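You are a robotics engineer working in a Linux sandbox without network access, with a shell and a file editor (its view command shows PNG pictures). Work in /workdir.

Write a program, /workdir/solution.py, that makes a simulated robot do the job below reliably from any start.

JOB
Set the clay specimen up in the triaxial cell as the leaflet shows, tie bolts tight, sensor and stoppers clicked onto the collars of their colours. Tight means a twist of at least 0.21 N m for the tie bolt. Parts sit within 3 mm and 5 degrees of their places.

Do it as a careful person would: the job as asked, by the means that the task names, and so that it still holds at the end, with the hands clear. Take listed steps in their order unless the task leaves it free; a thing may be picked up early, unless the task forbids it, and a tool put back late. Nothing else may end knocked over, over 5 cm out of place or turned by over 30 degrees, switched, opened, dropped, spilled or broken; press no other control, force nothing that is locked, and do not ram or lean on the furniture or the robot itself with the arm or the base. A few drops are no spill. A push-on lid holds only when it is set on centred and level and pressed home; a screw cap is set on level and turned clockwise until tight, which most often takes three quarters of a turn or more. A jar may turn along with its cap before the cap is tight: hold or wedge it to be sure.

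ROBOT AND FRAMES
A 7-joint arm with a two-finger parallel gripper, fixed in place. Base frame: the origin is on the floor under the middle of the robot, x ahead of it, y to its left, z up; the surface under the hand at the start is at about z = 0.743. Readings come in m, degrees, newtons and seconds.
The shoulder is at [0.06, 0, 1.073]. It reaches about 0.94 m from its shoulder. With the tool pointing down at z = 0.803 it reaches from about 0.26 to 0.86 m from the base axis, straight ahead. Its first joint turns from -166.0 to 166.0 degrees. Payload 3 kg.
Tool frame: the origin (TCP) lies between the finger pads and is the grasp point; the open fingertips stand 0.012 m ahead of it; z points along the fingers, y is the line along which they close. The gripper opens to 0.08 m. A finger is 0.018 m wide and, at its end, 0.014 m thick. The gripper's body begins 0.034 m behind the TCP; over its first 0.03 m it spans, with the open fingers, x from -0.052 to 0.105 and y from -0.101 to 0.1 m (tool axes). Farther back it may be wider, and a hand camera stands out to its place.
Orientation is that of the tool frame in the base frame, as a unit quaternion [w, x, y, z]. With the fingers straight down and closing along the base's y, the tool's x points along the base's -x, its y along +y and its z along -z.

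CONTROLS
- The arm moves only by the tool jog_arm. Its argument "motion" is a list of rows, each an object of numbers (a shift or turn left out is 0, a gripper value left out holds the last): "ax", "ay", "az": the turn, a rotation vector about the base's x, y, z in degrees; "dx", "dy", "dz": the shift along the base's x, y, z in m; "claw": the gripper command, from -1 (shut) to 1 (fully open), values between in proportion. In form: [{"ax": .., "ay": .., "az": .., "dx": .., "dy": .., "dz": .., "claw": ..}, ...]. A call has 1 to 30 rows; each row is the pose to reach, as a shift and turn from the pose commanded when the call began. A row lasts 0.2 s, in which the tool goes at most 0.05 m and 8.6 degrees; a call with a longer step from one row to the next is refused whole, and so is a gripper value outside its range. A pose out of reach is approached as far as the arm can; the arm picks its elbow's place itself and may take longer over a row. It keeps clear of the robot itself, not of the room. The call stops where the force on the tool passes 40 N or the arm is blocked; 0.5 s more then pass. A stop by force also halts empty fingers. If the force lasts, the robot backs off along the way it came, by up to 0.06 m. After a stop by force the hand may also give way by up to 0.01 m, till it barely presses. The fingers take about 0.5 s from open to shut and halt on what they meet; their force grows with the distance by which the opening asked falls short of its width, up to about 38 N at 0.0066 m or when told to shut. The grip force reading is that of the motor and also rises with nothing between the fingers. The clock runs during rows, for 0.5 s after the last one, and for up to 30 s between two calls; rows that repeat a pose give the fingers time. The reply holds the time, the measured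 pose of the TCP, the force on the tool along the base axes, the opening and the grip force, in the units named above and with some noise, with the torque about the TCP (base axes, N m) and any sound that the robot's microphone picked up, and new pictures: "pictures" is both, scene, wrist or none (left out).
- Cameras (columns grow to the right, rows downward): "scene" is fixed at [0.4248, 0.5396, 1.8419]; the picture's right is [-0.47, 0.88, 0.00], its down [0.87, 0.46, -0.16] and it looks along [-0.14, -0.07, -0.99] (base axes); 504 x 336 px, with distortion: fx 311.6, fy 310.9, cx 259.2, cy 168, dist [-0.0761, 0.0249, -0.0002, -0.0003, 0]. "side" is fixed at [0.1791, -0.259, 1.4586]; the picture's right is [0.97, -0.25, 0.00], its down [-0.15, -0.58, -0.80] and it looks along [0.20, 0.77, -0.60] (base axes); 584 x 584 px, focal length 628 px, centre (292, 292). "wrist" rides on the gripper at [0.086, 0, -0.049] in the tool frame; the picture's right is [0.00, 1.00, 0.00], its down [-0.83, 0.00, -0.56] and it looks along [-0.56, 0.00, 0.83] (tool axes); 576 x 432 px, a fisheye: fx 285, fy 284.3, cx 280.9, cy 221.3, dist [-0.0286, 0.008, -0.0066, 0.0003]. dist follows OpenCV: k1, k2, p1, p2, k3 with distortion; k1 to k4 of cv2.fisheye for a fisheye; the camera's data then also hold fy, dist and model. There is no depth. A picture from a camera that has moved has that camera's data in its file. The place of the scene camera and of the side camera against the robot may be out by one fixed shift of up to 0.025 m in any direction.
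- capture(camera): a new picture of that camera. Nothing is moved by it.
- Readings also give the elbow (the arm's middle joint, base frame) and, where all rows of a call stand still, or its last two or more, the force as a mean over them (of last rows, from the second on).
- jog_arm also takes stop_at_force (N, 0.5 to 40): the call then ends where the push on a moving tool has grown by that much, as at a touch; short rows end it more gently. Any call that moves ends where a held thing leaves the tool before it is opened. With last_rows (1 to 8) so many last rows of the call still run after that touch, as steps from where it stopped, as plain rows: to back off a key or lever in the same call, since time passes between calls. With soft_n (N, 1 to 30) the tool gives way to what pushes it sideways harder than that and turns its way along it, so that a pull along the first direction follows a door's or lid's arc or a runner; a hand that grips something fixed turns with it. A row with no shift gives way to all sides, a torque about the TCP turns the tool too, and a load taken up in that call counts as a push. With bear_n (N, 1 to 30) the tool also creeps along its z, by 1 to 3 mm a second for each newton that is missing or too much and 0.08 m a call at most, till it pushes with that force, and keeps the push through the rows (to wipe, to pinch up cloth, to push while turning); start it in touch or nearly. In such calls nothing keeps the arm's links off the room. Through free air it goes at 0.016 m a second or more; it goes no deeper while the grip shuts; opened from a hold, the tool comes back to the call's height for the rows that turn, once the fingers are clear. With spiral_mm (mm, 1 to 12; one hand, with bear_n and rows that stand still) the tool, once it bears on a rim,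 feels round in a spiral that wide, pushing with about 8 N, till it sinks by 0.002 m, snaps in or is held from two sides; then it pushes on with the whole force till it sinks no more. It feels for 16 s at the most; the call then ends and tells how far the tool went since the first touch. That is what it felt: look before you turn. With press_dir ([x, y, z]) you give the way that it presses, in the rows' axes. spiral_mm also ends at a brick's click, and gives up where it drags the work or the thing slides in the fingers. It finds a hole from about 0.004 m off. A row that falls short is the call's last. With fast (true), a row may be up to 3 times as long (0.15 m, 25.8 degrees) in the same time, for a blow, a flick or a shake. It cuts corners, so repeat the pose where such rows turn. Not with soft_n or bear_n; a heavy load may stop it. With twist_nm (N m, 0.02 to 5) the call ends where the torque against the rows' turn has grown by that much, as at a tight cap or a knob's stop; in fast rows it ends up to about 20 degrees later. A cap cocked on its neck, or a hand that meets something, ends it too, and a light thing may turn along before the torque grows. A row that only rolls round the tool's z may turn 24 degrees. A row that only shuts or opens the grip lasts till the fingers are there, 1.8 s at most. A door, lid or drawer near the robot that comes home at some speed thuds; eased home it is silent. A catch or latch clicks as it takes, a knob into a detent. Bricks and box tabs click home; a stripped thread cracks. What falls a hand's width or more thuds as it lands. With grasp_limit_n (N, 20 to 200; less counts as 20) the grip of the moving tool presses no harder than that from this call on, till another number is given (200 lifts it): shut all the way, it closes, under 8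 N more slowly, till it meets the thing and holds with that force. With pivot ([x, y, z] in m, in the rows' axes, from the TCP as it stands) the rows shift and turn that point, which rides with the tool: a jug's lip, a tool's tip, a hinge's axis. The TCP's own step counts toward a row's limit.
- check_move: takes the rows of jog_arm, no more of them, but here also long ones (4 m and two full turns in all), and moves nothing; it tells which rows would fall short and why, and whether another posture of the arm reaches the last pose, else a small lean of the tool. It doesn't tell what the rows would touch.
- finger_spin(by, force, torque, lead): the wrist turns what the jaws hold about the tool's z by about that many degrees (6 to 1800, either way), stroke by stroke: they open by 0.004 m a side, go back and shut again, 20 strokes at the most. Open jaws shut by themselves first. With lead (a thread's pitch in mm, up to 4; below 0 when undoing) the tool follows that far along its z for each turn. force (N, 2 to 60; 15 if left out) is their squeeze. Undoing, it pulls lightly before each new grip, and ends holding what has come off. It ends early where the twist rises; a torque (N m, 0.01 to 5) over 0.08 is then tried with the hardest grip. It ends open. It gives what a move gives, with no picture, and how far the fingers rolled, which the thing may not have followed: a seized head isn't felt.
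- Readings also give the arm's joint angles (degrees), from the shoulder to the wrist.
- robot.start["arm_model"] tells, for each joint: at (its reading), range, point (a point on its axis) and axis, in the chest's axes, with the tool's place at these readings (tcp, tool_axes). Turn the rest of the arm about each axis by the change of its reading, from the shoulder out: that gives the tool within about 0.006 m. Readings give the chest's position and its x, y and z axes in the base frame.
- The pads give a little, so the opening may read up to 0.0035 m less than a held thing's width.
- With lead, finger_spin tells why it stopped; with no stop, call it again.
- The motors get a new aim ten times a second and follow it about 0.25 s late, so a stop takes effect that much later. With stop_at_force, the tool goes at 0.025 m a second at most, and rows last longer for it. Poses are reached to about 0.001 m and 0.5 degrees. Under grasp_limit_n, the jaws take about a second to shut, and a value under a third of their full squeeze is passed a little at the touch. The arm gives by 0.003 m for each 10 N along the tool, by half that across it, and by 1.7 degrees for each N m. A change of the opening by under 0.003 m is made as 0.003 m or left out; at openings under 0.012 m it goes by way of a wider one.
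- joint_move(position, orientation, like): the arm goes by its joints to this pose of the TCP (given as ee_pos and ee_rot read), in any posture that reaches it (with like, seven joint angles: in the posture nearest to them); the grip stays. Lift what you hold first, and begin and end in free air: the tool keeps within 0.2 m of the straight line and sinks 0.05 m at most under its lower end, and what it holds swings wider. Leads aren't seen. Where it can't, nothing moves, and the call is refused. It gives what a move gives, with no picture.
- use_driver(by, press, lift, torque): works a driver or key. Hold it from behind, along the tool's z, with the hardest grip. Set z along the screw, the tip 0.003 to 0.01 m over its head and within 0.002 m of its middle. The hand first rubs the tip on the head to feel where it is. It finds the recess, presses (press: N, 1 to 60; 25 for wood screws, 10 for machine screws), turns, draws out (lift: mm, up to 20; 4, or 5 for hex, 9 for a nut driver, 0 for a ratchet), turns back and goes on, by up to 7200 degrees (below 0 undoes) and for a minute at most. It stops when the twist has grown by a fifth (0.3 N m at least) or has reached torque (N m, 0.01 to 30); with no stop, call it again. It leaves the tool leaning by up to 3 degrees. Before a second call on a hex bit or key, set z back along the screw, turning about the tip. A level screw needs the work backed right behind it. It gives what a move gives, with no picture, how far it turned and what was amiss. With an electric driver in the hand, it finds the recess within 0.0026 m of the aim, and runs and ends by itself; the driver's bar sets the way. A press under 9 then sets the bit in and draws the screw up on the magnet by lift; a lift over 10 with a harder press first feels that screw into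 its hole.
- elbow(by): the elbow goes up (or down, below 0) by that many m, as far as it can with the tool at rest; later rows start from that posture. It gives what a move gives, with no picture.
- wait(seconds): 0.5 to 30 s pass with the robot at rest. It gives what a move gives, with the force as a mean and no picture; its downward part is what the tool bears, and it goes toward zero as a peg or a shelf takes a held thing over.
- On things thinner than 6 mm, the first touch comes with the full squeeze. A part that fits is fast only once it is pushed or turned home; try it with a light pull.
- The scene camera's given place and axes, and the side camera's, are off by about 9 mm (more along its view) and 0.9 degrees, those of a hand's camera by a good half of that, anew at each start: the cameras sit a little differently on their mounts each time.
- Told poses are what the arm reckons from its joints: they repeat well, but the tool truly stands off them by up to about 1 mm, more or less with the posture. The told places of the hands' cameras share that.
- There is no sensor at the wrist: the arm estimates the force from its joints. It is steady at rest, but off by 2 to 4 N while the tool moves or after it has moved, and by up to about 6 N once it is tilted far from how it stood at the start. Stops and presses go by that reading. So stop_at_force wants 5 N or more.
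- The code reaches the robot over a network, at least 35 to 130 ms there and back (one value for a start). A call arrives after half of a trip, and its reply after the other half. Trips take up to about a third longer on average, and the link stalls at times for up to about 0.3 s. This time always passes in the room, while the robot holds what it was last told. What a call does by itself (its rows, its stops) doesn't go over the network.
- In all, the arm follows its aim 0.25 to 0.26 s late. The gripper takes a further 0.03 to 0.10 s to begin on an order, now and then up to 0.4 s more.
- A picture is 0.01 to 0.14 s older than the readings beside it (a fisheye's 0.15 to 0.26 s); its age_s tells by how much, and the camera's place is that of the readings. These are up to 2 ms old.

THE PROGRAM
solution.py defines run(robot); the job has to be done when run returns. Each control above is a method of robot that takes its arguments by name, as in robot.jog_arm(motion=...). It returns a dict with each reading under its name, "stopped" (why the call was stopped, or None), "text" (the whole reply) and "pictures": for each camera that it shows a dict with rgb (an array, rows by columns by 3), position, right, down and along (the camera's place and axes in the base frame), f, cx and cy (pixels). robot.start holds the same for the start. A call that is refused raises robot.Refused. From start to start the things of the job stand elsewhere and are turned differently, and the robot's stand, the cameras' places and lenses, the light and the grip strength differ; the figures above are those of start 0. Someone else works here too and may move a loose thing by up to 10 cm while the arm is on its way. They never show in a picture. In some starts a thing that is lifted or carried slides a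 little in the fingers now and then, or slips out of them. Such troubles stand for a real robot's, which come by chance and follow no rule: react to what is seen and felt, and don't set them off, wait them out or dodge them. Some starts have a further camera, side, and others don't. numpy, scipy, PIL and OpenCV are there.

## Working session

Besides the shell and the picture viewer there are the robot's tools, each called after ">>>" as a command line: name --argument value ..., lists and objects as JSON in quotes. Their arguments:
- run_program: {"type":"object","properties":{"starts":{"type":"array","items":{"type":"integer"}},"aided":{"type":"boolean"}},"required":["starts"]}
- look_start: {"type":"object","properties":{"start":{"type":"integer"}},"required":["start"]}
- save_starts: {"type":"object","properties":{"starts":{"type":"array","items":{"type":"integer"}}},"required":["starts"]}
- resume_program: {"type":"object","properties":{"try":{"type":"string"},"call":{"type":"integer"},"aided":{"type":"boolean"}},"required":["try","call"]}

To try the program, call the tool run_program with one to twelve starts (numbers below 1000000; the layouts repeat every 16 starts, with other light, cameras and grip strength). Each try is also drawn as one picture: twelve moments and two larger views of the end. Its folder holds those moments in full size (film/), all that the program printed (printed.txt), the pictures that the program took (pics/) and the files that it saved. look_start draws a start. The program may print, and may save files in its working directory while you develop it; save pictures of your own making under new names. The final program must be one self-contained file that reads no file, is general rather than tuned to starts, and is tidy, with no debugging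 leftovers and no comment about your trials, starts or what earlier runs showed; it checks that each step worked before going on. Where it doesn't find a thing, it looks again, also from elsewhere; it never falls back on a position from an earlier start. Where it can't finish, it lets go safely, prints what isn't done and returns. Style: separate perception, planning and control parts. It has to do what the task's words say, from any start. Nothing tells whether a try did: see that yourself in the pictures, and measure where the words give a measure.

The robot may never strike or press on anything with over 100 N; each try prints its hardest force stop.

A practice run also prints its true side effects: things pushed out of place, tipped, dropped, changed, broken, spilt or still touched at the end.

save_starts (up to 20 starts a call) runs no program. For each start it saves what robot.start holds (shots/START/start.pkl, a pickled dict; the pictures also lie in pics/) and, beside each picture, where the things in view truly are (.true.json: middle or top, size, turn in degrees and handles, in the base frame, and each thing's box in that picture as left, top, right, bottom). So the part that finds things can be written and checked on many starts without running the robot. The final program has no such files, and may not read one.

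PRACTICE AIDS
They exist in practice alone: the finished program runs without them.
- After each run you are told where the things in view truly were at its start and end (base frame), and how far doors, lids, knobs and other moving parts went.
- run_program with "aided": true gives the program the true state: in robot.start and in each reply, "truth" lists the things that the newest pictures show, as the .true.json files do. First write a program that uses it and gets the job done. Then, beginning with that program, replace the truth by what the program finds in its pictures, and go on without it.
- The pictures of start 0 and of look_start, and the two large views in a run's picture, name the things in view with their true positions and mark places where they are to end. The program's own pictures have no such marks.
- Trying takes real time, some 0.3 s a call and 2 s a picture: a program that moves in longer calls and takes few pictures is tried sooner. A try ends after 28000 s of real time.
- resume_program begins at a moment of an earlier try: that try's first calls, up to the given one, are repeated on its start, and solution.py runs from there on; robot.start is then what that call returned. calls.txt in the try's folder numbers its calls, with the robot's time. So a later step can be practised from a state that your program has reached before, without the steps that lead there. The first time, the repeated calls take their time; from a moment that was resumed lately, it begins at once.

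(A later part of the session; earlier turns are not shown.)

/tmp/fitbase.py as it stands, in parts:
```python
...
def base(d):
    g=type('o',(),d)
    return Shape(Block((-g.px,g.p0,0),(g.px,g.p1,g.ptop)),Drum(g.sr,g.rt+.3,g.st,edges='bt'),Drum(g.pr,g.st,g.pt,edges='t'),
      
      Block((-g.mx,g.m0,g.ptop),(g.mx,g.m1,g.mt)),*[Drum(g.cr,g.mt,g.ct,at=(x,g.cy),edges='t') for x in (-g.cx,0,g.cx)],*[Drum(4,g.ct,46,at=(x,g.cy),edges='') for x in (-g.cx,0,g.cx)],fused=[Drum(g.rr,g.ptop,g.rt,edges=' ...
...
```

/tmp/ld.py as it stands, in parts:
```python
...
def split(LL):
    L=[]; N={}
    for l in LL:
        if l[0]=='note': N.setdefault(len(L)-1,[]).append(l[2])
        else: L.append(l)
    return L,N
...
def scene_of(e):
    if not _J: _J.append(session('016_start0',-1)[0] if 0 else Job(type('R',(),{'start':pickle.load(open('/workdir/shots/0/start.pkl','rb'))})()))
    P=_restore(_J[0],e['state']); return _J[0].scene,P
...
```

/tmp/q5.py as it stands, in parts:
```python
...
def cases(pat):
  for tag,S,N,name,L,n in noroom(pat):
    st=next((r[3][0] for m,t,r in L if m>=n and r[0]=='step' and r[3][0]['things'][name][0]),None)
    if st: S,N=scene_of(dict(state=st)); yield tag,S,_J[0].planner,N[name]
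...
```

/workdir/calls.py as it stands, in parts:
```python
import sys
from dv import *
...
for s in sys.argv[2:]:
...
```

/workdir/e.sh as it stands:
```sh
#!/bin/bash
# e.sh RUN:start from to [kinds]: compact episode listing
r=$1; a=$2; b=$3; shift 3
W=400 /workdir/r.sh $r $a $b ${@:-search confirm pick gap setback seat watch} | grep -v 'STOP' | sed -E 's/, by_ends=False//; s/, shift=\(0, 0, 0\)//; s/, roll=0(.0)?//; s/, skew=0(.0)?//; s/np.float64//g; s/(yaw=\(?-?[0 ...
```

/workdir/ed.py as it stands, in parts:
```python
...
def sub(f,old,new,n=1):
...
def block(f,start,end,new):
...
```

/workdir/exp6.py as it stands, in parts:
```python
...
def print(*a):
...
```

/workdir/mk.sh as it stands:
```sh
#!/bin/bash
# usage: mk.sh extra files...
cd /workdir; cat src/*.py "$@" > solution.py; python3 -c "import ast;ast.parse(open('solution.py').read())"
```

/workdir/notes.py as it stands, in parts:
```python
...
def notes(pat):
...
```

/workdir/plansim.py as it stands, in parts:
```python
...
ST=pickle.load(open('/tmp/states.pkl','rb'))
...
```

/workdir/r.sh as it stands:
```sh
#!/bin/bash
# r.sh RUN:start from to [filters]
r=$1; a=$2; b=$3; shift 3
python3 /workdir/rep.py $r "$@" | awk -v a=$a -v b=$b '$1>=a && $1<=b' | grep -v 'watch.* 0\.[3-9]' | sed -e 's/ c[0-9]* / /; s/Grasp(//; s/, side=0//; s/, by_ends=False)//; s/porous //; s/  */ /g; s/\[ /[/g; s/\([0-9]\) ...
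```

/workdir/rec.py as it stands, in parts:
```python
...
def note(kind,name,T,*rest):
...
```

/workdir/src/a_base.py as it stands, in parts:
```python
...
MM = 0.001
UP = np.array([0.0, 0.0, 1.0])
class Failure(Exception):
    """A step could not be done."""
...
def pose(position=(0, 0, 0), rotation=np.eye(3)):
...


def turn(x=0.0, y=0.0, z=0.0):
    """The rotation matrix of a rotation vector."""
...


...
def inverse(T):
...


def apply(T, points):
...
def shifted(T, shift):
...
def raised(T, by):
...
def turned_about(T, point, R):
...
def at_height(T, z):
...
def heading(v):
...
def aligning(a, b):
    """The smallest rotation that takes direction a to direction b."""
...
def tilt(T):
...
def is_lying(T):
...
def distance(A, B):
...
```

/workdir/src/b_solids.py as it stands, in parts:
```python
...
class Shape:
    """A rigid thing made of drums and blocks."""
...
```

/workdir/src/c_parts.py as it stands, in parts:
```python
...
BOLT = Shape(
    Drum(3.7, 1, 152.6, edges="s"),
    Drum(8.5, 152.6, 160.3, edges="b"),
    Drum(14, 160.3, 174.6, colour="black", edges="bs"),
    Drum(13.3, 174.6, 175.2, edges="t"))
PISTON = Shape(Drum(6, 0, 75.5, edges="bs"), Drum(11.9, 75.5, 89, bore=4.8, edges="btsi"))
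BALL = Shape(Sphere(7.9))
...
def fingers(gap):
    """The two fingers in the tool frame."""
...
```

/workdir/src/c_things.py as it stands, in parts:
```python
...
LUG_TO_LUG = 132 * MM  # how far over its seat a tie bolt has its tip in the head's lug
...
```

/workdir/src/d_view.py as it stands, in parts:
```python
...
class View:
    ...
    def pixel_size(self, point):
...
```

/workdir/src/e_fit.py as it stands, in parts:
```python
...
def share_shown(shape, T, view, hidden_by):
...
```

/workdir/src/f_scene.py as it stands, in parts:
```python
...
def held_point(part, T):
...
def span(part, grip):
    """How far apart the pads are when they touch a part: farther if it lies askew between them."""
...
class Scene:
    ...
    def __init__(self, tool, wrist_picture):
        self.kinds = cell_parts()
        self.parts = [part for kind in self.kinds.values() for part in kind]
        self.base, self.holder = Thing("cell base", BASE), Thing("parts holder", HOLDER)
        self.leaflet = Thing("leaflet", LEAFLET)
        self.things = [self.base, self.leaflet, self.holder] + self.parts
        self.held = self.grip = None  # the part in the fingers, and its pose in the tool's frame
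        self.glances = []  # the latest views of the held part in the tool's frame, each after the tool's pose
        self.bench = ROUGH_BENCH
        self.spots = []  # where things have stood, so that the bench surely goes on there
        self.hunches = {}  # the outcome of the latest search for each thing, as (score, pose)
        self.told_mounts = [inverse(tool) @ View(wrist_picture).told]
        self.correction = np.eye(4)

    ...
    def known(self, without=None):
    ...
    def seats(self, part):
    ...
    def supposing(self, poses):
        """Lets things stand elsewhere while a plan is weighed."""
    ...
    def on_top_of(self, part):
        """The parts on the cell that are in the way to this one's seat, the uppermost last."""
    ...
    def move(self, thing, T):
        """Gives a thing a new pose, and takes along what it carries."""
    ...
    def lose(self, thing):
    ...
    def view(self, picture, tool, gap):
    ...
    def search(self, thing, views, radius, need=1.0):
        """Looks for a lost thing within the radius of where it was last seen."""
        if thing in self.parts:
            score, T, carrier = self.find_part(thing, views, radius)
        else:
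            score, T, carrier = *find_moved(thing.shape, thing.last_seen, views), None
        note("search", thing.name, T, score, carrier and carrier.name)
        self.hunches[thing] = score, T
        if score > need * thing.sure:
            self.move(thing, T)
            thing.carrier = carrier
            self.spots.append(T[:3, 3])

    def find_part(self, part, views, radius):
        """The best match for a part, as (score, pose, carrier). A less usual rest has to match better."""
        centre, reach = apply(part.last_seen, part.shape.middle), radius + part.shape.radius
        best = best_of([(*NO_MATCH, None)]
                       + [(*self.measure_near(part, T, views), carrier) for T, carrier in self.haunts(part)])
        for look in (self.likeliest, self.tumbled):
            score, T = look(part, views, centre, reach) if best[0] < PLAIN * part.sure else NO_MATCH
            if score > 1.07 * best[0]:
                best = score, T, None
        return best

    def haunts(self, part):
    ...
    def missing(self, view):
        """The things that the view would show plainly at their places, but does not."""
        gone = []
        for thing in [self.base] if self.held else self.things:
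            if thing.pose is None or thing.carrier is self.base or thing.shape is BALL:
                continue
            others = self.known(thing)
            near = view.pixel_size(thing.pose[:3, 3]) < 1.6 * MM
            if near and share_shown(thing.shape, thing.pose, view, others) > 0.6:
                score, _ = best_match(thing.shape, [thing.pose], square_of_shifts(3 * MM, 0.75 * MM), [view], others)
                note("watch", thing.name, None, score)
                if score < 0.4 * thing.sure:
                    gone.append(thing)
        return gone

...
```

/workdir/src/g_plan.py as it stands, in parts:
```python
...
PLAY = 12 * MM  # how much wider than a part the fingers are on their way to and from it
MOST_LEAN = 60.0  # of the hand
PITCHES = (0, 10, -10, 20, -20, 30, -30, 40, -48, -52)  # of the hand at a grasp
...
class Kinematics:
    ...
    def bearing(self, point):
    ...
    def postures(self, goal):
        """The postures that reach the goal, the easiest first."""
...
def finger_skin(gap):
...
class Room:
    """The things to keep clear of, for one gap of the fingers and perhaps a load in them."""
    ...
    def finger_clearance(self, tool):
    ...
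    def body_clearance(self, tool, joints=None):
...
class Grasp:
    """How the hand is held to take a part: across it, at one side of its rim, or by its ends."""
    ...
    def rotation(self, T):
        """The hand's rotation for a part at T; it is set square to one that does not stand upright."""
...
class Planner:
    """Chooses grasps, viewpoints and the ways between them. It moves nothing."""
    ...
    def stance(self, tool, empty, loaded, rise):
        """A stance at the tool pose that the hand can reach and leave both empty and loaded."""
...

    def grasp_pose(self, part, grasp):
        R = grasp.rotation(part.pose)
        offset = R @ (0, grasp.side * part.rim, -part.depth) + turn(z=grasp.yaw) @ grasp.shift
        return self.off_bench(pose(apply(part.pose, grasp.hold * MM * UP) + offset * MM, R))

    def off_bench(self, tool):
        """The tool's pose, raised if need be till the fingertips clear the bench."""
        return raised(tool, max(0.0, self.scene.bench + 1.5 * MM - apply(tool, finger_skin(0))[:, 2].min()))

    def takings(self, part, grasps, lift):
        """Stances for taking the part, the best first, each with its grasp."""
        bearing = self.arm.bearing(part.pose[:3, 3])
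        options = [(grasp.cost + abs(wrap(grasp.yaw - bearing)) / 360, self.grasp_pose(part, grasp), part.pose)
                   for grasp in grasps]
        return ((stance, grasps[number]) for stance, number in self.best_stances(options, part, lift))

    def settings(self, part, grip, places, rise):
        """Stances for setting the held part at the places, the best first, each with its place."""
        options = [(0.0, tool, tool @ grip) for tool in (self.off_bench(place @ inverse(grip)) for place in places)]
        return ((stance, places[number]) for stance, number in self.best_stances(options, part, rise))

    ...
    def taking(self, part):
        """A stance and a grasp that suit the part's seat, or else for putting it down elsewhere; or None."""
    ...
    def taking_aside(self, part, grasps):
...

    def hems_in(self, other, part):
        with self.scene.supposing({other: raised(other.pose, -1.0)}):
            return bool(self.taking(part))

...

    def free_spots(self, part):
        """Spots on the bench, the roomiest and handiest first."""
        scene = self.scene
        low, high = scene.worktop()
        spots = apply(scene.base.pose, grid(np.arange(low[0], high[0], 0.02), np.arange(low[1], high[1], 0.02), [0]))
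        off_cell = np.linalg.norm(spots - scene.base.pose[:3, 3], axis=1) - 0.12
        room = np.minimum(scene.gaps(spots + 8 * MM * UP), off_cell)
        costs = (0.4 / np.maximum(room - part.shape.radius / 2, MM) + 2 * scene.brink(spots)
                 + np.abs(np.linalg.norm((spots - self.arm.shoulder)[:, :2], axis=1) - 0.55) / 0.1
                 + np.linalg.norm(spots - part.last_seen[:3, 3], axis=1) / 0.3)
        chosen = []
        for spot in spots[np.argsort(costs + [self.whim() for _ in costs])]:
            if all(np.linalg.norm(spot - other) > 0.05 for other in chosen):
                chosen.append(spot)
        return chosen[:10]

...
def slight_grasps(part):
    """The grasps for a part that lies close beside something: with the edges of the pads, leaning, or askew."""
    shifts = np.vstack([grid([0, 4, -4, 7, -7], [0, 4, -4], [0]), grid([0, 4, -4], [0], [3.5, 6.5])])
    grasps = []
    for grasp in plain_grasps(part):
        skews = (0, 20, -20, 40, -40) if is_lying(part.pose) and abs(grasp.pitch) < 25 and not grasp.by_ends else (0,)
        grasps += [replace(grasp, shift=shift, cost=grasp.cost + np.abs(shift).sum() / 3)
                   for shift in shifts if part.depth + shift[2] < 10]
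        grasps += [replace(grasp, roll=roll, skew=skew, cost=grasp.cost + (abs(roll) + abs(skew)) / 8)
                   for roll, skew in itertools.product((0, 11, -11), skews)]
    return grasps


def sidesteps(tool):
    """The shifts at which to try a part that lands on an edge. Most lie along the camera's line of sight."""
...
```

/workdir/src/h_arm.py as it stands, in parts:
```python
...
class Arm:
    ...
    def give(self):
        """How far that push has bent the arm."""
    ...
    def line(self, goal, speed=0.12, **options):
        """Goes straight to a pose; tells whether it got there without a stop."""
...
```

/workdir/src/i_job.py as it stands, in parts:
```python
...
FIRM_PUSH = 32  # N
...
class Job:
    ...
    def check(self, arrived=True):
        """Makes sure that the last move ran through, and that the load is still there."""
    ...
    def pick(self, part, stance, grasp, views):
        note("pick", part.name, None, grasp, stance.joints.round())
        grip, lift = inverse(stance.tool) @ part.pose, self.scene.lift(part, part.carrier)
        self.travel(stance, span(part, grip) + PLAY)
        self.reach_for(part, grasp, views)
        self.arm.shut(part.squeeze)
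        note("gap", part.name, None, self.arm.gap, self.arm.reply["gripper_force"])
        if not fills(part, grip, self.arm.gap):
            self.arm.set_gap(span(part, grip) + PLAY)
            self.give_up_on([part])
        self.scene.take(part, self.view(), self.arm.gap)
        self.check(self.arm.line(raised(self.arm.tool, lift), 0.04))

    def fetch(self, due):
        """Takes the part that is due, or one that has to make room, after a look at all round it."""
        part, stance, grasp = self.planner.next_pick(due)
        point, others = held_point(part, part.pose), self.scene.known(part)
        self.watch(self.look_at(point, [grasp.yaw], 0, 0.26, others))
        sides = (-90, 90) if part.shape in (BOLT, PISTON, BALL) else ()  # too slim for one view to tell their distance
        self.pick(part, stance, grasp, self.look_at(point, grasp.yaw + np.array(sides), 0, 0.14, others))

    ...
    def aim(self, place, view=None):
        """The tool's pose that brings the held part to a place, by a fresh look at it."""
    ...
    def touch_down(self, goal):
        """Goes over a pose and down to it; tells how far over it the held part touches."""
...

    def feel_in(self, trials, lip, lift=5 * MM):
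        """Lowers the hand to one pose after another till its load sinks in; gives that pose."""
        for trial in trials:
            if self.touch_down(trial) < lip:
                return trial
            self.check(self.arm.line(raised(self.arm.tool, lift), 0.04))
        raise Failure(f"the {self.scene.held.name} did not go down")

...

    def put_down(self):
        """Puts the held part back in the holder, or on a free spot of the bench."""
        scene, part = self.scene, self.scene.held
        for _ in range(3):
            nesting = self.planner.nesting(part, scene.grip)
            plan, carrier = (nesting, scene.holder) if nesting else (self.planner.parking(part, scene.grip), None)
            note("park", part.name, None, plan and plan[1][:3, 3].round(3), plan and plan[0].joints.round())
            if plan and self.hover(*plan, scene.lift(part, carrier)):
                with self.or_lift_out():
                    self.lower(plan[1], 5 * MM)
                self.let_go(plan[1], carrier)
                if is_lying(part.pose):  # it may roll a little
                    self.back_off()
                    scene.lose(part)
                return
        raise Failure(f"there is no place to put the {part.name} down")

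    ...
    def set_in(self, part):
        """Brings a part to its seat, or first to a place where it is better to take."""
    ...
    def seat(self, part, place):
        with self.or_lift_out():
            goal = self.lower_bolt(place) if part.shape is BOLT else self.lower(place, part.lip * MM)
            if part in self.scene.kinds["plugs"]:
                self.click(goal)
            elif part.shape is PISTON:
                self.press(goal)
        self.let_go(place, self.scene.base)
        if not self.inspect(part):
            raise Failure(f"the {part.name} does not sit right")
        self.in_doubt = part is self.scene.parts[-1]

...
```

```bash
cd /workdir && cat /tmp/ld.py; cat /tmp/q5.py; cat dropsim.py; cat ed.py
```

```text
exec(open('/workdir/replay.py').read())
src=open('/workdir/rec.py').read(); exec(src[src.index('def _dump'):])
def split(LL):
    L=[]; N={}
    for l in LL:
        if l[0]=='note': N.setdefault(len(L)-1,[]).append(l[2])
        else: L.append(l)
    return L,N
MID={'porous disc':3.15,'clay specimen':38,'top platen':8,'cell wall':65,'cell head':21,'tie bolt':88,'loading piston':44.5,'steel ball':8,'blue stopper':19,'red stopper':19,'pressure sensor':26}
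def terr(name,T,truth):
    tn=next(k for k in MID if k in name); c=apply(T,[0,0,MID[tn]*MM]); xs=[x for x in truth if x['name']==tn]
    if not xs: return np.full(3,np.nan)
    x=min(xs,key=lambda x:np.linalg.norm(c-x['centre'])); tc=np.array(x['centre'])
    if tn=='cell head': tc=tc-0.0095*direction(x['yaw']+90)
    return (c-tc)/MM
def session(d,step=-1):
    """job restored at a 'step' note, calls, notes"""
    LL=load(d if '/' in d else 'runs/'+d); L,N=split(LL); j=Job(Fake(LL,0)) if L[0][2].get('pictures') else None
    if j is None:
        LL[0][2]['pictures']=L[1][2]['pictures']; j=Job(Fake(LL,0))
    st=[(c,n) for c,ns in N.items() for n in ns if n[0]=='step']
    c,n=st[step] if step<0 else [x for x in st if x[0]<=step][-1]
    P=_restore(j,n[3][0]); return j,j.scene,P,L,N
def wrist_calls(L): return [c for c,l in enumerate(L) if c and isinstance(l[2],dict) and 'wrist' in (l[2].get('pictures') or {})]
def truepose(x):
    tn=x['name']; R=turn(z=x['yaw'])
    if 45<x['tilt']<135: R=turn(z=x['yaw']+180)@turn(y=90)
    c=np.array(x['centre'])
    if tn=='cell head': c=c-0.0095*direction(x['yaw']+90)
    return pose(c,R)@pose([0,0,-MID[tn]*MM])
def episodes(word,pat='*'):
    for f in sorted(glob.glob('/tmp/C/%s.pkl'%pat)):
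        for e in pickle.load(open(f,'rb')):
            picks=[m for _,_,ms in e['calls'] for m in ms if m[0]=='pick']
            if picks and word in picks[0][1]:
                for _,r,_ in e['calls']:
                    for p in (r.get('pictures') or {}).values(): p['rgb']=cv2.imdecode(p['rgb'],1)
                e['name']=picks[0][1]; yield e
_J=[]
def scene_of(e):
    if not _J: _J.append(session('016_start0',-1)[0] if 0 else Job(type('R',(),{'start':pickle.load(open('/workdir/shots/0/start.pkl','rb'))})()))
    P=_restore(_J[0],e['state']); return _J[0].scene,P
def true_of(name,near,truth):
    tn=next(k for k in MID if k in name); return min([x for x in truth if x['name']==tn],key=lambda x:np.linalg.norm(near-x['centre']),default=None)
def dropped(pat='*',word=''):
    import os
    for f in sorted(glob.glob('/tmp/D/%s.pkl'%pat)):
        e=pickle.load(open(f,'rb'))
        if not any(w in e['name'] for w in word.split(',')): continue
        S,P=scene_of(e); part=P[e['name']]
        if part.pose is not None or S.held or not e['calls'] or S.base.pose is None: continue
        calls=[r for r in e['calls'][:3] if 'wrist' in r['pictures']]
        for r in calls:
            for p in r['pictures'].values(): p['rgb']=cv2.imdecode(p['rgb'],1)
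        views=[mkview(S,r) for r in calls]
        tn=next(k for k in MID if k in part.name)
        tr=[x for r in calls[::-1] for x in r.get('truth') or [] if x['name']==tn and not any(o is not part and tn in o.name and o.pose is not None and np.linalg.norm(terr(o.name,o.pose,[x]))<12 for o in S.parts)]
        yield os.path.basename(f)[1:-4],S,part,views,true_of(part.name,e['T'][:3,3],tr)
exec(open('/workdir/plansim.py').read()); sys.path.insert(0,'/workdir')
from notes import notes
def noroom(pat):
  for d,L in notes(pat).items():
    seen=set()
    for n,t,r in L:
        if r[0]=='step': st=r[3][0]
        if r[0]=='setback' and 'no room' in r[3][0] and r[3][0] not in seen:
            seen.add(r[3][0]); S,N=scene_of(dict(state=st)); yield d[1:3]+'_'+d[-2:]+'_%d'%n,S,N,r[3][0].split('room at the ')[1],L,n
def cases(pat):
  for tag,S,N,name,L,n in noroom(pat):
    st=next((r[3][0] for m,t,r in L if m>=n and r[0]=='step' and r[3][0]['things'][name][0]),None)
    if st: S,N=scene_of(dict(state=st)); yield tag,S,_J[0].planner,N[name]
if sys.argv[0].endswith('q5.py'):
  for tag,S,P,part in cases(sys.argv[1]):
    L=inverse(S.base.pose)@part.pose; out=[]
    def can(): return 'P' if P.taking_aside(part,plain_grasps) else 's' if P.taking_aside(part,slight_grasps) else '-'
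    tower=[p for p in S.parts if p.carrier is S.base and p is not part and p.pose[2,3]>0]; hb=[p for p in S.kinds['bolts'] if p.carrier is S.holder and p is not part]
    for name,gone in (('now',[]),('hb',hb),('head',[p for p in tower if S.parts.index(p)>4]),('wall',[p for p in tower if S.parts.index(p)>3]),('all',tower),('all+hb',tower+hb)):
        if gone or name=='now':
          with S.supposing({p:raised(p.pose,-1) for p in gone}): out.append(name+':'+can())
          if out[-1][-1]!='-': break
    print(tag,part.name,(apply(L,part.length/2*MM*UP)/MM).round(),'t%d'%tilt(L),'yaw',round(heading(L[:3,2])),*out,flush=True)
# planning-only: a part dropped at a random place near its route; usage: dropsim.py word mode n [seed]
exec(open('/workdir/plansim.py').read())
word,mode,n=sys.argv[1],sys.argv[2],int(sys.argv[3]); seed=int((sys.argv+[0])[4]); out=[]
for i in range(seed,seed+n):
    rng=np.random.default_rng(i); k=i%16; S,N=scene_of(dict(state=ST[k])); P=_J[0].planner; P.variety=0
    c=[p for p in S.parts if word in p.name]; part=c[rng.integers(len(c))]
    for p in S.before(part): p.pose,p.carrier,p.seated=S.seats(p)[0],S.base,True
    a,b=part.pose[:3,3].copy(),S.seats(part)[0][:3,3]; S.lose(part)
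    while True:
        xy=(a+rng.random()*(b-a))[:2]+rng.normal(0,0.05,2)
        R=rests(part,mode=='lying'); T=shifted(pose(rotation=turn(z=rng.uniform(0,360)))@R[-1 if mode=='cap' else 0],np.r_[xy,S.bench])
        if S.gaps(apply(T,part.shape.points)).min()>0.5*MM and S.brink(apply(T,bulk(part).middle))<1.4: break
    part.pose=T; S.spots.append(T[:3,3]); L=inverse(S.base.pose)@T; log=[]; t=time.time(); gap=S.gaps.__func__(type('s',(),{'known':lambda s:S.known(part)})(),apply(T,part.shape.points)).min()
    try: set_in(P,S,part,log,False); r='ok'
    except Failure as f: r='FAIL '+str(f)[:26]
    out.append(r=='ok')
    if r!="ok" or len(log)>3 or time.time()-t>30: print(i,(apply(L,bulk(part).middle)[:2]/MM).round(),'yaw',round(heading(L[:3,2])),'gap',round(gap/MM),r,[(g.hold,g.pitch,g.roll,g.skew) for p,c,g,_ in log],'%ds'%(time.time()-t),flush=True)
print(word,mode,sum(out),'of',n)
import glob
def sub(f,old,new,n=1):
    f=glob.glob(f'/workdir/src/{f}*.py')[0]; s=open(f).read()
    assert s.count(old)>=1 and (n==0 or s.count(old)==n),(f,old,s.count(old))
    open(f,'w').write(s.replace(old,new))
def block(f,start,end,new):
    f=glob.glob(f'/workdir/src/{f}*.py')[0]; s=open(f).read()
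    assert s.count(start)==1,(start,s.count(start))
    a=s.index(start); b=len(s) if end is None else s.index(end,a+1)
    open(f,'w').write(s[:a]+new+s[b:])
```

```bash
cd /workdir && cat plansim.py | head -50; cat > /tmp/b4.py <<'E'
exec(open('/tmp/q5.py').read())
for tag,S,P,part in cases('028_start66'):
    T=part.pose; print(tag,T[:3,3],heading(T[:3,2]),P.arm.bearing(T[:3,3]),np.linalg.norm(apply(T,38*MM*UP)[:2]-P.arm.shoulder[:2]))
    yaw=heading(T[:3,2])
    for hold in (16,38,60):
      for a in (0,180):
        for pitch in (0,10,20,30,40,-10,-20,-30,-48):
            o=[]
            for roll in (-33,-22,-11,0,11,22,33):
                g=Grasp(yaw+a,pitch,hold,roll=roll); tool=P.grasp_pose(part,g)
                room=Room(P.arm,S.floor,S.known(part),0.05)
                o.append('%s%3d/%3d'%('R' if P.arm.postures(tool) else '-',room.finger_clearance(tool)/MM,room.body_clearance(tool)/MM))
            if any(x[0]=='R' for x in o): print(hold,a,pitch,*o)
E
python3 /tmp/b4.py
```

```text
# planning-only walk through the job on the 16 layouts (states from /tmp/states.pkl)
exec(open('/tmp/ld.py').read())
ST=pickle.load(open('/tmp/states.pkl','rb'))
def carry(P,S,part,st,to,lift,rise):
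    room=P.room(span(part,S.grip),part,S.grip); ends=[]
    for s,h in((st,lift),(to,rise)):
        T=raised(s.tool,h); ends.append(P.way_out(Stance(T,P.arm.follow(T,s.joints)),room))
    way=[ends[0].joints]+P.route(*ends,room); q=np.vstack([np.linspace(a,b,6) for a,b in zip(way,way[1:])])
    p=apply(inverse(S.base.pose),P.arm.forward(q)[1])/MM
    return 'z%d/%d y%d/%d n%d'%(p[:,2].mean(),p[:,2].max(),p[:,1].mean(),p[:,1].min(),len(way)-1)
def set_in(P,S,due,log,route=True):
    for _ in range(5):
        part,st,g=P.next_pick(due); lift=S.lift(part,part.carrier); grip=squared_up(part,inverse(st.tool)@part.pose); S.held,S.grip=part,grip; S.lose(part)
        plan=part is due and P.seating(part,grip); c=S.base
        if not plan: plan=P.nesting(part,grip); c=S.holder
        if not plan: plan=P.parking(part,grip); c=None
        if not plan: raise Failure('no place')
        log.append((part,c,g,route and carry(P,S,part,st,plan[0],lift,S.lift(part,c)))); T=plan[1]
        if c is None and is_lying(T): T=shifted(pose(rotation=turn(z=heading(T[:3,2])))@rests(part,True)[0],np.r_[apply(T,bulk(part).middle)[:2],S.bench])
        S.release(T,c)
        if c is S.base: part.seated=True; return
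    raise Failure('loop')
if sys.argv[0].endswith('plansim.py'):
  for k in eval(sys.argv[1]):
    S,N=scene_of(dict(state=ST[k])); P=_J[0].planner; log=[]; t=time.time()
    try:
        for due in S.parts: set_in(P,S,due,log)
    except Failure as f: print('FAIL',due.name,f)
    print(k,'%ds'%(time.time()-t),'parked',[p.name.split()[-1] for p,c,g,r in log if c is not S.base],' | '.join(r for p,c,g,r in log if c is S.base and any(w in p.name for w in (sys.argv+['stopper,sensor'])[2].split(','))),flush=True)
28_66_130 [0.367 0.778 0.751] 140.6365861625955 68.49964127669635 0.8488593726102731
16 0 0 --10/ -5 - -4/ 14 -  2/ 33 -  9/ 14 -  2/ -4 R -4/ -4 R-10/ -5
16 0 10 --11/ -9 - -5/ 11 -  1/ 31 -  8/ 17 -  1/  0 R -5/ -3 R-11/ -9
16 0 20 --11/-11 - -6/  7 -  0/ 24 -  7/ 22 R  0/  2 R -6/ -4 R-11/-11
16 0 30 --10/-12 - -5/  0 -  0/  5 -  6/ 10 R  0/  5 R -5/ -5 R-10/-12
16 0 40 - -8/-25 - -4/-18 -  0/-13 -  6/ -8 R  0/-13 R -4/-18 R -8/-25
16 0 -10 --11/ -9 - -5/ 11 -  1/ 28 -  8/  9 -  1/ -1 R -5/ -4 R-11/ -9
16 0 -20 --11/-11 - -6/  7 -  0/ 22 -  7/  4 -  0/ -3 - -6/ -3 R-11/-11
16 0 -30 --10/-12 - -5/  4 -  0/ 15 -  6/  0 -  0/ -3 - -5/ -5 R-10/-12
16 180 0 R-10/ -5 R -4/ -4 -  2/ -4 -  9/ 14 -  2/ 33 - -4/ 14 --10/ -5
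16 180 10 R-11/ -9 R -5/ -4 -  1/ -1 -  8/  9 -  1/ 28 - -5/ 11 --11/ -9
16 180 20 R-11/-11 - -6/ -3 -  0/ -3 -  7/  4 -  0/ 22 - -6/  7 --11/-11
16 180 -10 R-11/ -9 R -5/ -3 -  1/  0 -  8/ 17 -  1/ 31 - -5/ 11 --11/ -9
16 180 -20 R-11/-11 R -6/ -4 R  0/  2 -  7/ 22 -  0/ 27 - -6/  7 --11/-11
16 180 -30 R-10/-12 R -5/ -5 R  0/  7 -  6/ 25 -  0/ 22 - -5/  4 --10/-12
16 180 -48 R -7/-13 R -3/ -4 R  1/ -1 -  6/ -1 -  1/  1 - -3/  0 - -7/-13
38 0 0 --10/ -5 - -4/ 14 -  2/ 32 -  9/ 14 -  2/ -4 R -4/ -4 R-10/ -5
38 0 10 --11/ -9 - -5/ 11 -  1/ 31 -  8/ 14 -  1/ -1 R -5/ -4 R-11/ -9
38 0 20 --11/-11 - -6/  7 -  0/ 24 -  7/ 15 -  0/  0 R -6/ -3 R-11/-11
38 0 30 --10/-12 - -5/  0 -  0/  5 -  6/ 10 R  0/ -2 R -5/ -4 R-10/-12
38 0 40 - -8/-25 - -4/-18 -  0/-13 -  6/ -8 R  0/-13 R -4/-18 R -8/-25
38 0 -10 --11/ -9 - -5/ 11 -  1/ 29 -  8/  9 -  1/ -4 - -5/ -4 R-11/ -9
38 0 -20 --11/-11 - -6/  7 -  0/ 26 -  7/  7 -  0/ -2 - -6/ -4 R-11/-11
38 180 0 R-10/ -5 R -4/ -4 -  2/ -4 -  9/ 14 -  2/ 32 - -4/ 14 --10/ -5
38 180 10 R-11/ -9 - -5/ -4 -  1/ -4 -  8/  9 -  1/ 29 - -5/ 11 --11/ -9
38 180 -10 R-11/ -9 R -5/ -4 -  1/ -1 -  8/ 14 -  1/ 31 - -5/ 11 --11/ -9
38 180 -20 R-11/-11 R -6/ -3 -  0/  0 -  7/ 15 -  0/ 27 - -6/  7 --11/-11
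38 180 -30 R-10/-12 R -5/ -4 R  0/ -2 -  6/ 15 -  0/ 22 - -5/  4 --10/-12
38 180 -48 R -7/-13 R -3/ -5 R  1/ -1 -  6/  5 -  1/  8 - -3/  0 - -7/-13
60 0 0 --10/ -5 - -4/ 14 -  2/ 32 -  9/ 14 -  2/ -4 - -4/ -4 R-10/ -5
60 0 10 --11/ -9 - -5/ 11 -  1/ 30 -  8/ 10 -  1/ -1 R -5/ -3 R-11/ -9
60 0 20 --11/-11 - -6/  7 -  0/ 24 -  7/  8 -  0/ -2 R -6/ -2 R-11/-11
60 0 30 --10/-12 - -5/  0 -  0/  5 -  6/  4 -  0/ -4 R -5/ -4 R-10/-12
60 0 40 - -8/-25 - -4/-18 -  0/-13 -  6/ -8 -  0/-13 R -4/-18 R -8/-25
60 0 -10 --11/ -9 - -5/ 11 -  1/ 31 -  8/ 13 -  1/ -3 - -5/ -4 R-11/ -9
60 180 0 R-10/ -5 - -4/ -4 -  2/ -4 -  9/ 14 -  2/ 32 - -4/ 14 --10/ -5
60 180 10 R-11/ -9 - -5/ -4 -  1/ -3 -  8/ 13 -  1/ 31 - -5/ 11 --11/ -9
60 180 -10 R-11/ -9 R -5/ -3 -  1/ -1 -  8/ 10 -  1/ 30 - -5/ 11 --11/ -9
60 180 -20 R-11/-11 R -6/ -2 -  0/ -2 -  7/  8 -  0/ 27 - -6/  7 --11/-11
60 180 -30 R-10/-12 R -5/ -4 -  0/ -4 -  6/  4 -  0/ 22 - -5/  4 --10/-12
60 180 -48 R -7/-13 R -3/ -5 -  1/ -2 -  6/  3 -  1/  8 - -3/  0 - -7/-13
```

```bash
cd /workdir && ./e.sh 28:62 159 163 confirm watch setback; python3 - <<'E'
import sys; sys.path.insert(0,'/workdir')
from notes import notes
for d,L in notes('028_start6[13]').items():
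    print(d,[(n,r[3][0]) for n,t,r in L if r[0]=='setback'])
E
./e.sh 28:61 60 130 confirm pick gap down seat setback 'in hand' search
```

```text
162 t342 confirm upper disc err [73.4 -59.3 -0.8] tilt 0.0/0 0.0208
162 t342 SB upper porous disc had left its place
028_start61 [(95, 'the lower porous disc does not sit right')]
028_start63 [(171, 'the top platen had left its place')]
67 t167 step set the lower disc in 
69 t173 pick lower disc yaw=(330), pitch=0, hold=3.2, co [10 45 0 97 -0 38 40]
72 t177 confirm lower disc err [0.3 -0.3 -0.5] tilt 0.0/0 0.958
74 t184 confirm lower disc err [0.2 0.1 -0.7] tilt 0.0/0 0.905
76 t187 gap lower disc 0.0364 38.8
88 t205 down lower disc [-0.1 0.5 0.7] False [1.7, -0.6, 2.2]
95 t219 seat lower disc err [0.6 0.3 -0.8] tilt 0.1/0 0.912 [2 1.1 0.7] 0.0649
95 t219 SB lower porous disc does not sit right
95 t219 step set the lower disc in 
97 t224 pick lower disc yaw=(0), pitch=0, hold=3.2, cost [29 39 0 105 -0 37 29]
100 t228 confirm lower disc err [0.4 0.2 -0.8] tilt 0.1/0 0.892
102 t231 confirm lower disc err [0.2 0.3 -0.7] tilt 0.1/0 0.807
104 t234 gap lower disc 0.0364 37.7
116 t252 down lower disc [0.6 0.7 0.9] False [0.5, -0.2, 3.0]
123 t268 seat lower disc err [-0.1 -0.1 -1.1] tilt 0.7/0 0.919 [1.2 0.7 0.4] 0.724
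123 t268 step set the clay specimen in 
125 t273 pick clay specimen yaw=(15), pitch=0, hold=60, cost [54 31 0 118 0 31 39]
128 t278 confirm clay specimen err [-0.3 0.4 0.2] tilt 0.0/0 0.962
130 t281 confirm clay specimen err [-0.1 0.5 -0.1] tilt 0.0/0 0.964
```

```bash
cd /workdir && python3 - <<'E'
from ed import *
block('i_','    def feel_in(self','    def put_down(self','''    def feel_in(self, places, lip, lift=5 * MM):
        """Lowers the held part to one place after another till it sinks in; gives that place.

        An early touch gets a second look, as the part may only have slid down in the fingers.
        """
        for place in places:
            if self.touch_down(self.aim(place)) < lip or self.aim(place)[2, 3] > self.arm.tool[2, 3] - lip:
                return place
            self.check(self.arm.line(raised(self.arm.tool, lift), 0.04))
        raise Failure(f"the {self.scene.held.name} did not go down")

    def lower(self, place, lip):
        self.feel_in([place] + [shifted(place, aside) for aside in sidesteps(self.arm.tool)], lip)

    def lower_bolt(self, place, lip):
        """Feels the held bolt's tip into the head's lug, and through that into the base's."""
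        asides, knob = sidesteps(self.arm.tool), held_point(self.scene.held, place)
        swung = [turned_about(place, knob, aligning(UP, knob - place[:3, 3] - 2 * aside)) for aside in asides]
        entry = self.feel_in([raised(trial, LUG_TO_LUG) for trial in swung], 5 * MM)
        self.feel_in([shifted(entry, aside - LUG_TO_LUG * UP) for aside in asides], lip, LUG_TO_LUG)

    def press(self, place):
        """Pushes the held part on through a tight fit; each push makes up for the arm's give."""
        height = (place @ inverse(self.scene.grip))[2, 3]
        for _ in range(6):
            if self.arm.tool[2, 3] - height > 0.4 * MM:
                self.arm.line(at_height(self.arm.tool, height - 0.5 * MM), 0.012, stop_at_force=FIRM_PUSH)
                note("press", self.scene.held.name, None, ((self.arm.tool[2, 3] - height) / MM).round(1), self.arm.reply["ft_force"])

    def click(self):
        """Pushes the held plug onto its nipple till it is heard to snap on."""
        for _ in range(8):
            if not self.arm.heard_click and self.arm.push < FIRM_PUSH:
                self.arm.line(raised(self.arm.tool, -3 * MM), 0.008, stop_at_force=FIRM_PUSH)
                note("click", self.scene.held.name, None, self.arm.tool[2, 3] / MM, self.arm.reply["ft_force"], self.arm.reply.get("heard"))
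        if not self.arm.heard_click:
            raise Failure(f"the {self.scene.held.name} did not click on")
        self.arm.line(raised(self.arm.tool, self.arm.give))

''')
sub('i_','''            goal = self.lower_bolt(place) if part.shape is BOLT else self.lower(place, part.lip * MM)
            if part in self.scene.kinds["plugs"]:
                self.click(goal)
            elif part.shape is PISTON:
                self.press(goal)
''','''            lower = self.lower_bolt if part.shape is BOLT else self.lower
            lower(place, part.lip * MM)
            if part in self.scene.kinds["plugs"]:
                self.click()
            elif part.shape is PISTON:
                self.press(place)
''')
sub('i_','''        grip, lift = inverse(stance.tool) @ part.pose, self.scene.lift(part, part.carrier)
''','''        grip = inverse(stance.tool) @ part.pose
        lift = self.scene.lift(part, part.carrier) * (part.pose[:3, 2] if part.carrier else UP)
''')
sub('i_','''        self.check(self.arm.line(raised(self.arm.tool, lift), 0.04))

    def fetch''','''        self.check(self.arm.line(shifted(self.arm.tool, lift), 0.04))

    def fetch''')
sub('f_','''                best = score, T, None
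        return best
''','''                best = score, T, self.base if self.is_near_seat(part, T) else None
        return best

    def is_near_seat(self, part, T):
        """Whether a part at T has got stuck on the way to its seat."""
        return (part.seat is not None and tilt(T) < 20
                and np.linalg.norm(held_point(part, T) - held_point(part, self.seats(part)[0])) < 20 * MM)
''')
sub('f_','''            if thing.pose is None or thing.carrier is self.base or thing.shape is BALL:
                continue
            others = self.known(thing)
            near = view.pixel_size(thing.pose[:3, 3]) < 1.6 * MM
            if near and share_shown(thing.shape, thing.pose, view, others) > 0.6:
''','''            if thing.pose is None or thing.carrier is self.base or thing.shape is BALL or self.false_alarms[thing] > 1:
                continue
            others = self.known(thing)
            veils = [(Shape(*shape.solids), T) for shape, T in others if shape.clear and thing in self.parts]
            near = view.pixel_size(thing.pose[:3, 3]) < 1.6 * MM
            if near and share_shown(thing.shape, thing.pose, view, others + veils) > 0.6:
''')
sub('f_','''        if score > need * thing.sure:
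            self.move(thing, T)
''','''        if score > need * thing.sure:
            self.false_alarms[thing] += distance(T, thing.last_seen) < 4 * MM and radius > 0.1
            self.move(thing, T)
''')
sub('f_','''        self.told_mounts = [inverse''','''        self.false_alarms = collections.Counter()  # how often each thing was missed and then found unmoved
        self.told_mounts = [inverse''')
block('g_','    def grasp_pose(self','    def takings(self','''    def grasp_pose(self, part, grasp):
        R = grasp.rotation(part.pose)
        offset = R @ (0, grasp.side * part.rim, -part.depth) + turn(z=grasp.yaw) @ grasp.shift
        tool = pose(apply(part.pose, grasp.hold * MM * UP) + offset * MM, R)
        return self.off_bench(part, tool, inverse(tool) @ part.pose)

    def off_bench(self, part, tool, grip):
        """The tool's pose, raised till the fingertips clear the bench: shut, and open if the pads still reach."""
        shut, opened = (self.scene.bench + 1.5 * MM - apply(tool, finger_skin(gap))[:, 2].min()
                        for gap in (0, round(span(part, grip) + PLAY, 3)))
        return raised(tool, max(0.0, shut, min(opened, (PAD_REACH - part.depth) * MM)))

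''')
sub('g_','''        options = [(0.0, tool, tool @ grip) for tool in (self.off_bench(place @ inverse(grip)) for place in places)]
''','''        tools = [self.off_bench(part, place @ inverse(grip), grip) for place in places]
        options = [(0.0, tool, tool @ grip) for tool in tools]
''')
sub('g_','if part.depth + shift[2] < 10]','if part.depth + shift[2] < PAD_REACH]')
sub('g_','MOST_LEAN = 60.0','PAD_REACH = 10  # mm: how far ahead of the TCP a part can still be held\nMOST_LEAN = 60.0')
sub('g_','''        grasps += [replace(grasp, roll=roll, skew=skew, cost=grasp.cost + (abs(roll) + abs(skew)) / 8)
                   for roll, skew in itertools.product((0, 11, -11), skews)]
''','''        turns = [*itertools.product((0, 11, -11), skews)] + [(18, 0), (-18, 0)] * is_lying(part.pose)
        grasps += [replace(grasp, roll=roll, skew=skew, cost=grasp.cost + (abs(roll) + abs(skew)) / 8)
                   for roll, skew in turns]
''')
block('g_','    def hems_in(self','    def free_spots(self','''    def hems_in(self, other, part, grasps):
        with self.scene.supposing({other: raised(other.pose, -1.0)}):
            return bool(self.taking_aside(part, grasps))

    def first_movable(self, parts):
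        plans = ((part, self.taking_aside(part, plain_grasps)) for part in parts)
        return next(((part, *plan) for part, plan in plans if plan), None)

    def next_pick(self, part):
        """What to take at a part's turn, as (part, stance, grasp): itself, or one that has to make room."""
        part = ([part] + self.scene.on_top_of(part))[-1]
        loose = sorted((other for other in self.scene.parts if other.carrier is None and other is not part),
                       key=lambda other: distance(other.pose, part.pose))
        if plan := self.taking(part):
            return self.first_movable(filter(self.will_be_hemmed_in, loose)) or (part, *plan)
        if pick := self.first_movable(other for other in loose if self.hems_in(other, part, plain_grasps)):
            return pick
        if plan := self.taking_aside(part, slight_grasps):
            return part, *plan
        if pick := self.first_movable(other for other in loose[:3] if self.hems_in(other, part, slight_grasps)):
            return pick
        raise Failure(f"the hand has no room at the {part.name}")

''')
E
./mk.sh rec.py; python3 /tmp/lint.py; cat > /tmp/b4.py <<'E'
exec(open('/tmp/q5.py').read())
for tag,S,P,part in cases(sys.argv[1]):
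    if S.is_near_seat(part,part.pose): part.carrier=S.base
    log=[]; t=time.time(); L=inverse(S.base.pose)@part.pose
    try: set_in(P,S,part,log,False); r='ok'
    except Failure as f: r='FAIL '+str(f)[:26]
    print(tag,part.name,(apply(L,part.length/2*MM*UP)/MM).round(),'t%d'%tilt(L),r,[(p.name.split()[-1],g.hold,g.pitch,g.roll,g.skew) for p,c,g,_ in log],'%ds'%(time.time()-t),flush=True)
E
python3 /tmp/b4.py '028*'; python3 /tmp/b4.py '027*'
```

```text
undefined STATE 2445
28_62_450 tie bolt 3 [ 56. -36. 109.] t7 ok [('3', 168.5, -10, 0.0, 0.0)] 1s
28_66_130 clay specimen [-383.  -38.   19.] t89 ok [('specimen', 60, -30, -11, 0), ('specimen', 60, -48, 0.0, 0.0)] 13s
27_52_492 tie bolt 1 [61. 56. 18.] t93 FAIL the hand has no room at th [] 35s
27_52_533 tie bolt 2 [102.  93.   9.] t86 FAIL the hand has no room at th [] 28s
27_54_1037 tie bolt 3 [ 12. 103.   9.] t86 FAIL the hand has no room at th [] 26s
27_55_682 cell wall [328. 326.  65.] t0 FAIL the hand has no room at th [] 207s
27_57_584 tie bolt 1 [110.  90.  19.] t86 ok [('piston', 82, 0, 0.0, 0.0), ('1', 115, 10, 11, 20), ('1', 168.5, -48, 0.0, 0.0)] 45s
27_57_629 tie bolt 2 [ 91. 125.   9.] t86 FAIL the hand has no room at th [] 24s
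27_57_808 loading piston [-84. -75.   9.] t85 FAIL the hand has no room at th [] 18s
27_57_862 blue stopper [ 12. -65.  21.] t89 FAIL the hand has no room at th [] 10s
27_59_92 lower porous disc [72. 19. 14.] t0 ok [('disc', 3.2, -30, -11, 0)] 13s
```

```bash
cd /workdir && python3 - <<'E'
from ed import *
sub('g_','''        if pick := self.first_movable(other for other in loose[:3] if self.hems_in(other, part, slight_grasps)):
            return pick
        raise Failure(f"the hand has no room at the {part.name}")
''','''        return self.first_movable(other for other in loose[:3] if self.hems_in(other, part, slight_grasps))
''')
sub('g_','''as (part, stance, grasp): itself, or one that has to make room."""''','''as (part, stance, grasp): itself or one that has to make room; or None."""''')
sub('i_','''        part, stance, grasp = self.planner.next_pick(due)
''','''        plan = self.planner.next_pick(due)
        if plan is None:
            self.scene.lose(due)
            raise Failure(f"the hand has no room at the {due.name}")
        part, stance, grasp = plan
''')
E
./mk.sh rec.py; python3 /tmp/lint.py; python3 calls.py 28:62 448-460 | cut -c1-200; ls -la runs/028_start62/ runs/028_start61 | head -30
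```

```text
undefined STATE 2447
448 joint_move {'position': [0.322, 0.581, 1.019], 'like': [62.0, 18.0, 3.0, 103.0, 5.0, 59.0, 93.0]} -> ee_pos: [0.3228, 0.5809, 1.019]; ft_force: [-2.0, 1.7, -1.2]; wrist_torque: [-0.1, -0.28, 0.06]
449 joint_move {'position': [0.322, 0.581, 0.988], 'like': [62.0, 20.0, 3.0, 105.0, 5.0, 55.0, 93.0]} -> ee_pos: [0.3226, 0.5807, 0.988]; ft_force: [-2.6, 1.1, 0.2]; wrist_torque: [-0.08, -0.35, 0.11]
450 jog_arm {'motion': (2, {}), 'pictures': 'wrist'} -> ee_pos: [0.3227, 0.5806, 0.9883]; ft_force: [-2.6, 1.1, 0.2]; mean force: [-2.62, 1.1, 0.22]; wrist_torque: [-0.08, -0.35, 0.11]; finger_gap: 0.
runs/028_start61:
total 78880
drwxr-xr-x  4 agent agent     4096 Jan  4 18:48 .
drwxr-xr-x 68 agent agent     4096 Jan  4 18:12 ..
-rw-r--r--  1 agent agent    15892 Jan  1  1970 calls.txt
drwxr-xr-x  2 agent agent     4096 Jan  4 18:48 film
-rw-r--r--  1 agent agent  1375015 Jan  1  1970 film.png
-rw-r--r--  1 agent agent 79215026 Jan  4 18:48 log.pkl
drwxr-xr-x  2 agent agent    20480 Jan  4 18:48 pics
-rw-r--r--  1 agent agent      134 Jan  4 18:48 printed.txt
-rw-r--r--  1 agent agent   116039 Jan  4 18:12 solution.py

runs/028_start62/:
total 61876
drwxr-xr-x  4 agent agent     4096 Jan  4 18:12 .
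drwxr-xr-x 68 agent agent     4096 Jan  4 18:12 ..
drwxr-xr-x  2 agent agent    24576 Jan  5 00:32 .link
-rw-r--r--  1 agent agent 63182976 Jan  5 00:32 log.pkl
drwxr-xr-x  2 agent agent    12288 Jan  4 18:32 pics
-rw-r--r--  1 agent agent      936 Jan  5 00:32 printed.txt
-rw-r--r--  1 agent agent   116039 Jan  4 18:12 solution.py
```

```bash
cd /workdir; python3 - <<'E'
import sys; sys.path.insert(0,'/workdir')
from notes import notes
for pat in ('024*','025*','027*','028*'):
  o=[]
  for d,L in notes(pat).items():
    by={}
    for n,t,r in L: by.setdefault(n,[]).append(r[4])
    n=max(by,key=lambda n:by[n][-1]-by[n][0]); o.append('%s:%d@%d'%(d[9:],by[n][-1]-by[n][0],n))
  print(pat,*o)
E
ls -la --time-style=full-iso runs/028_start62/ runs/028_start62/pics | sed -n '1,9p;$p'
```

```text
024* 32:50@20 33:48@18 34:45@21 35:44@19 36:46@20 37:46@19 38:49@20 39:51@18
025* 40:55@1040 41:117@1213 43:111@679 44:277@513 45:110@633 46:41@19 47:43@20 48:44@18 49:105@672 50:99@1527
027* 51:79@94 52:55@533 53:49@20 54:86@385 55:93@359 56:51@20 57:125@677 59:52@20
028* 60:49@19 61:145@20 62:21504@450 63:41@19 64:116@41 65:43@18 66:43@19 67:46@18
runs/028_start62/:
total 61876
drwxr-xr-x  4 agent agent     4096 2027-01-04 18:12:39.682018267 +0000 .
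drwxr-xr-x 68 agent agent     4096 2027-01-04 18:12:53.422018846 +0000 ..
drwxr-xr-x  2 agent agent    24576 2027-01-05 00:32:47.509427714 +0000 .link
-rw-r--r--  1 agent agent 63182976 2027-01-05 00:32:47.342810537 +0000 log.pkl
drwxr-xr-x  2 agent agent    12288 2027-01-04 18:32:06.262043424 +0000 pics
-rw-r--r--  1 agent agent      936 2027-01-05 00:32:47.346810537 +0000 printed.txt
-rw-r--r--  1 agent agent   116039 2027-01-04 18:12:39.107630411 +0000 solution.py
-rw-r--r-- 1 agent agent 402376 1970-01-01 00:00:00.000000000 +0000 499_wrist.png
```

```bash
cd /workdir; cat > /tmp/b5.py <<'E'
exec(open('/tmp/q5.py').read())
REC=[]
_bs=Planner.best_stances; _st=Planner.stance
def st(s,*a):
    t=time.time(); r=_st(s,*a)
    if not r: CUR[-1][0]+=1; CUR[-1][1]+=time.time()-t
    return r
CUR=[]
def bs(s,options,part,rise):
    c=[0,0]; g=_bs(s,options,part,rise); first=True
    while True:
        CUR.append(c); x=next(g,None); CUR.pop()
        if c[0]>3 and (first or x is None): REC.append((part.name.split()[-1],c[0],round(c[1]),'Y' if x else 'n' if first else 'y..n'))
        first=False
        if x is None: return
        yield x
Planner.best_stances=bs; Planner.stance=st
if sys.argv[1]=='c':
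  for tag,S,P,part in [*cases('027_start57'),*cases('028_start66')][:0] or itertools.chain(cases('028_start66'),cases('027_start5[279]')):
    REC.clear()
    try: set_in(P,S,part,[],False); r='ok'
    except (Failure,TypeError) as f: r='FAIL'
    print(tag,part.name,r,REC,flush=True)
else:
  for k in eval(sys.argv[1]):
    S,N=scene_of(dict(state=ST[k])); P=_J[0].planner; REC.clear()
    for due in S.parts: set_in(P,S,due,[],False)
    print(k,REC,flush=True)
E
(timeout 550 python3 /tmp/b5.py c > /tmp/o1.txt 2>&1 &) ; timeout 550 python3 /tmp/b5.py 'range(16)'; cat /tmp/o1.txt
```

```text
0 []
1 [('platen', 12, 0, 'n'), ('platen', 12, 0, 'n'), ('platen', 12, 0, 'n'), ('platen', 12, 0, 'n')]
2 [('1', 23, 0, 'n')]
3 []
4 [('1', 6, 0, 'n')]
5 []
6 []
7 []
8 []
9 []
10 []
11 []
12 []
13 []
14 []
15 []
28_66_130 clay specimen ok []
27_52_492 tie bolt 1 FAIL []
27_52_533 tie bolt 2 FAIL []
27_57_584 tie bolt 1 ok [('1', 6, 0, 'Y'), ('1', 6, 0, 'Y')]
27_57_629 tie bolt 2 FAIL []
27_57_808 loading piston FAIL []
27_57_862 blue stopper FAIL []
27_59_92 lower porous disc ok []
```

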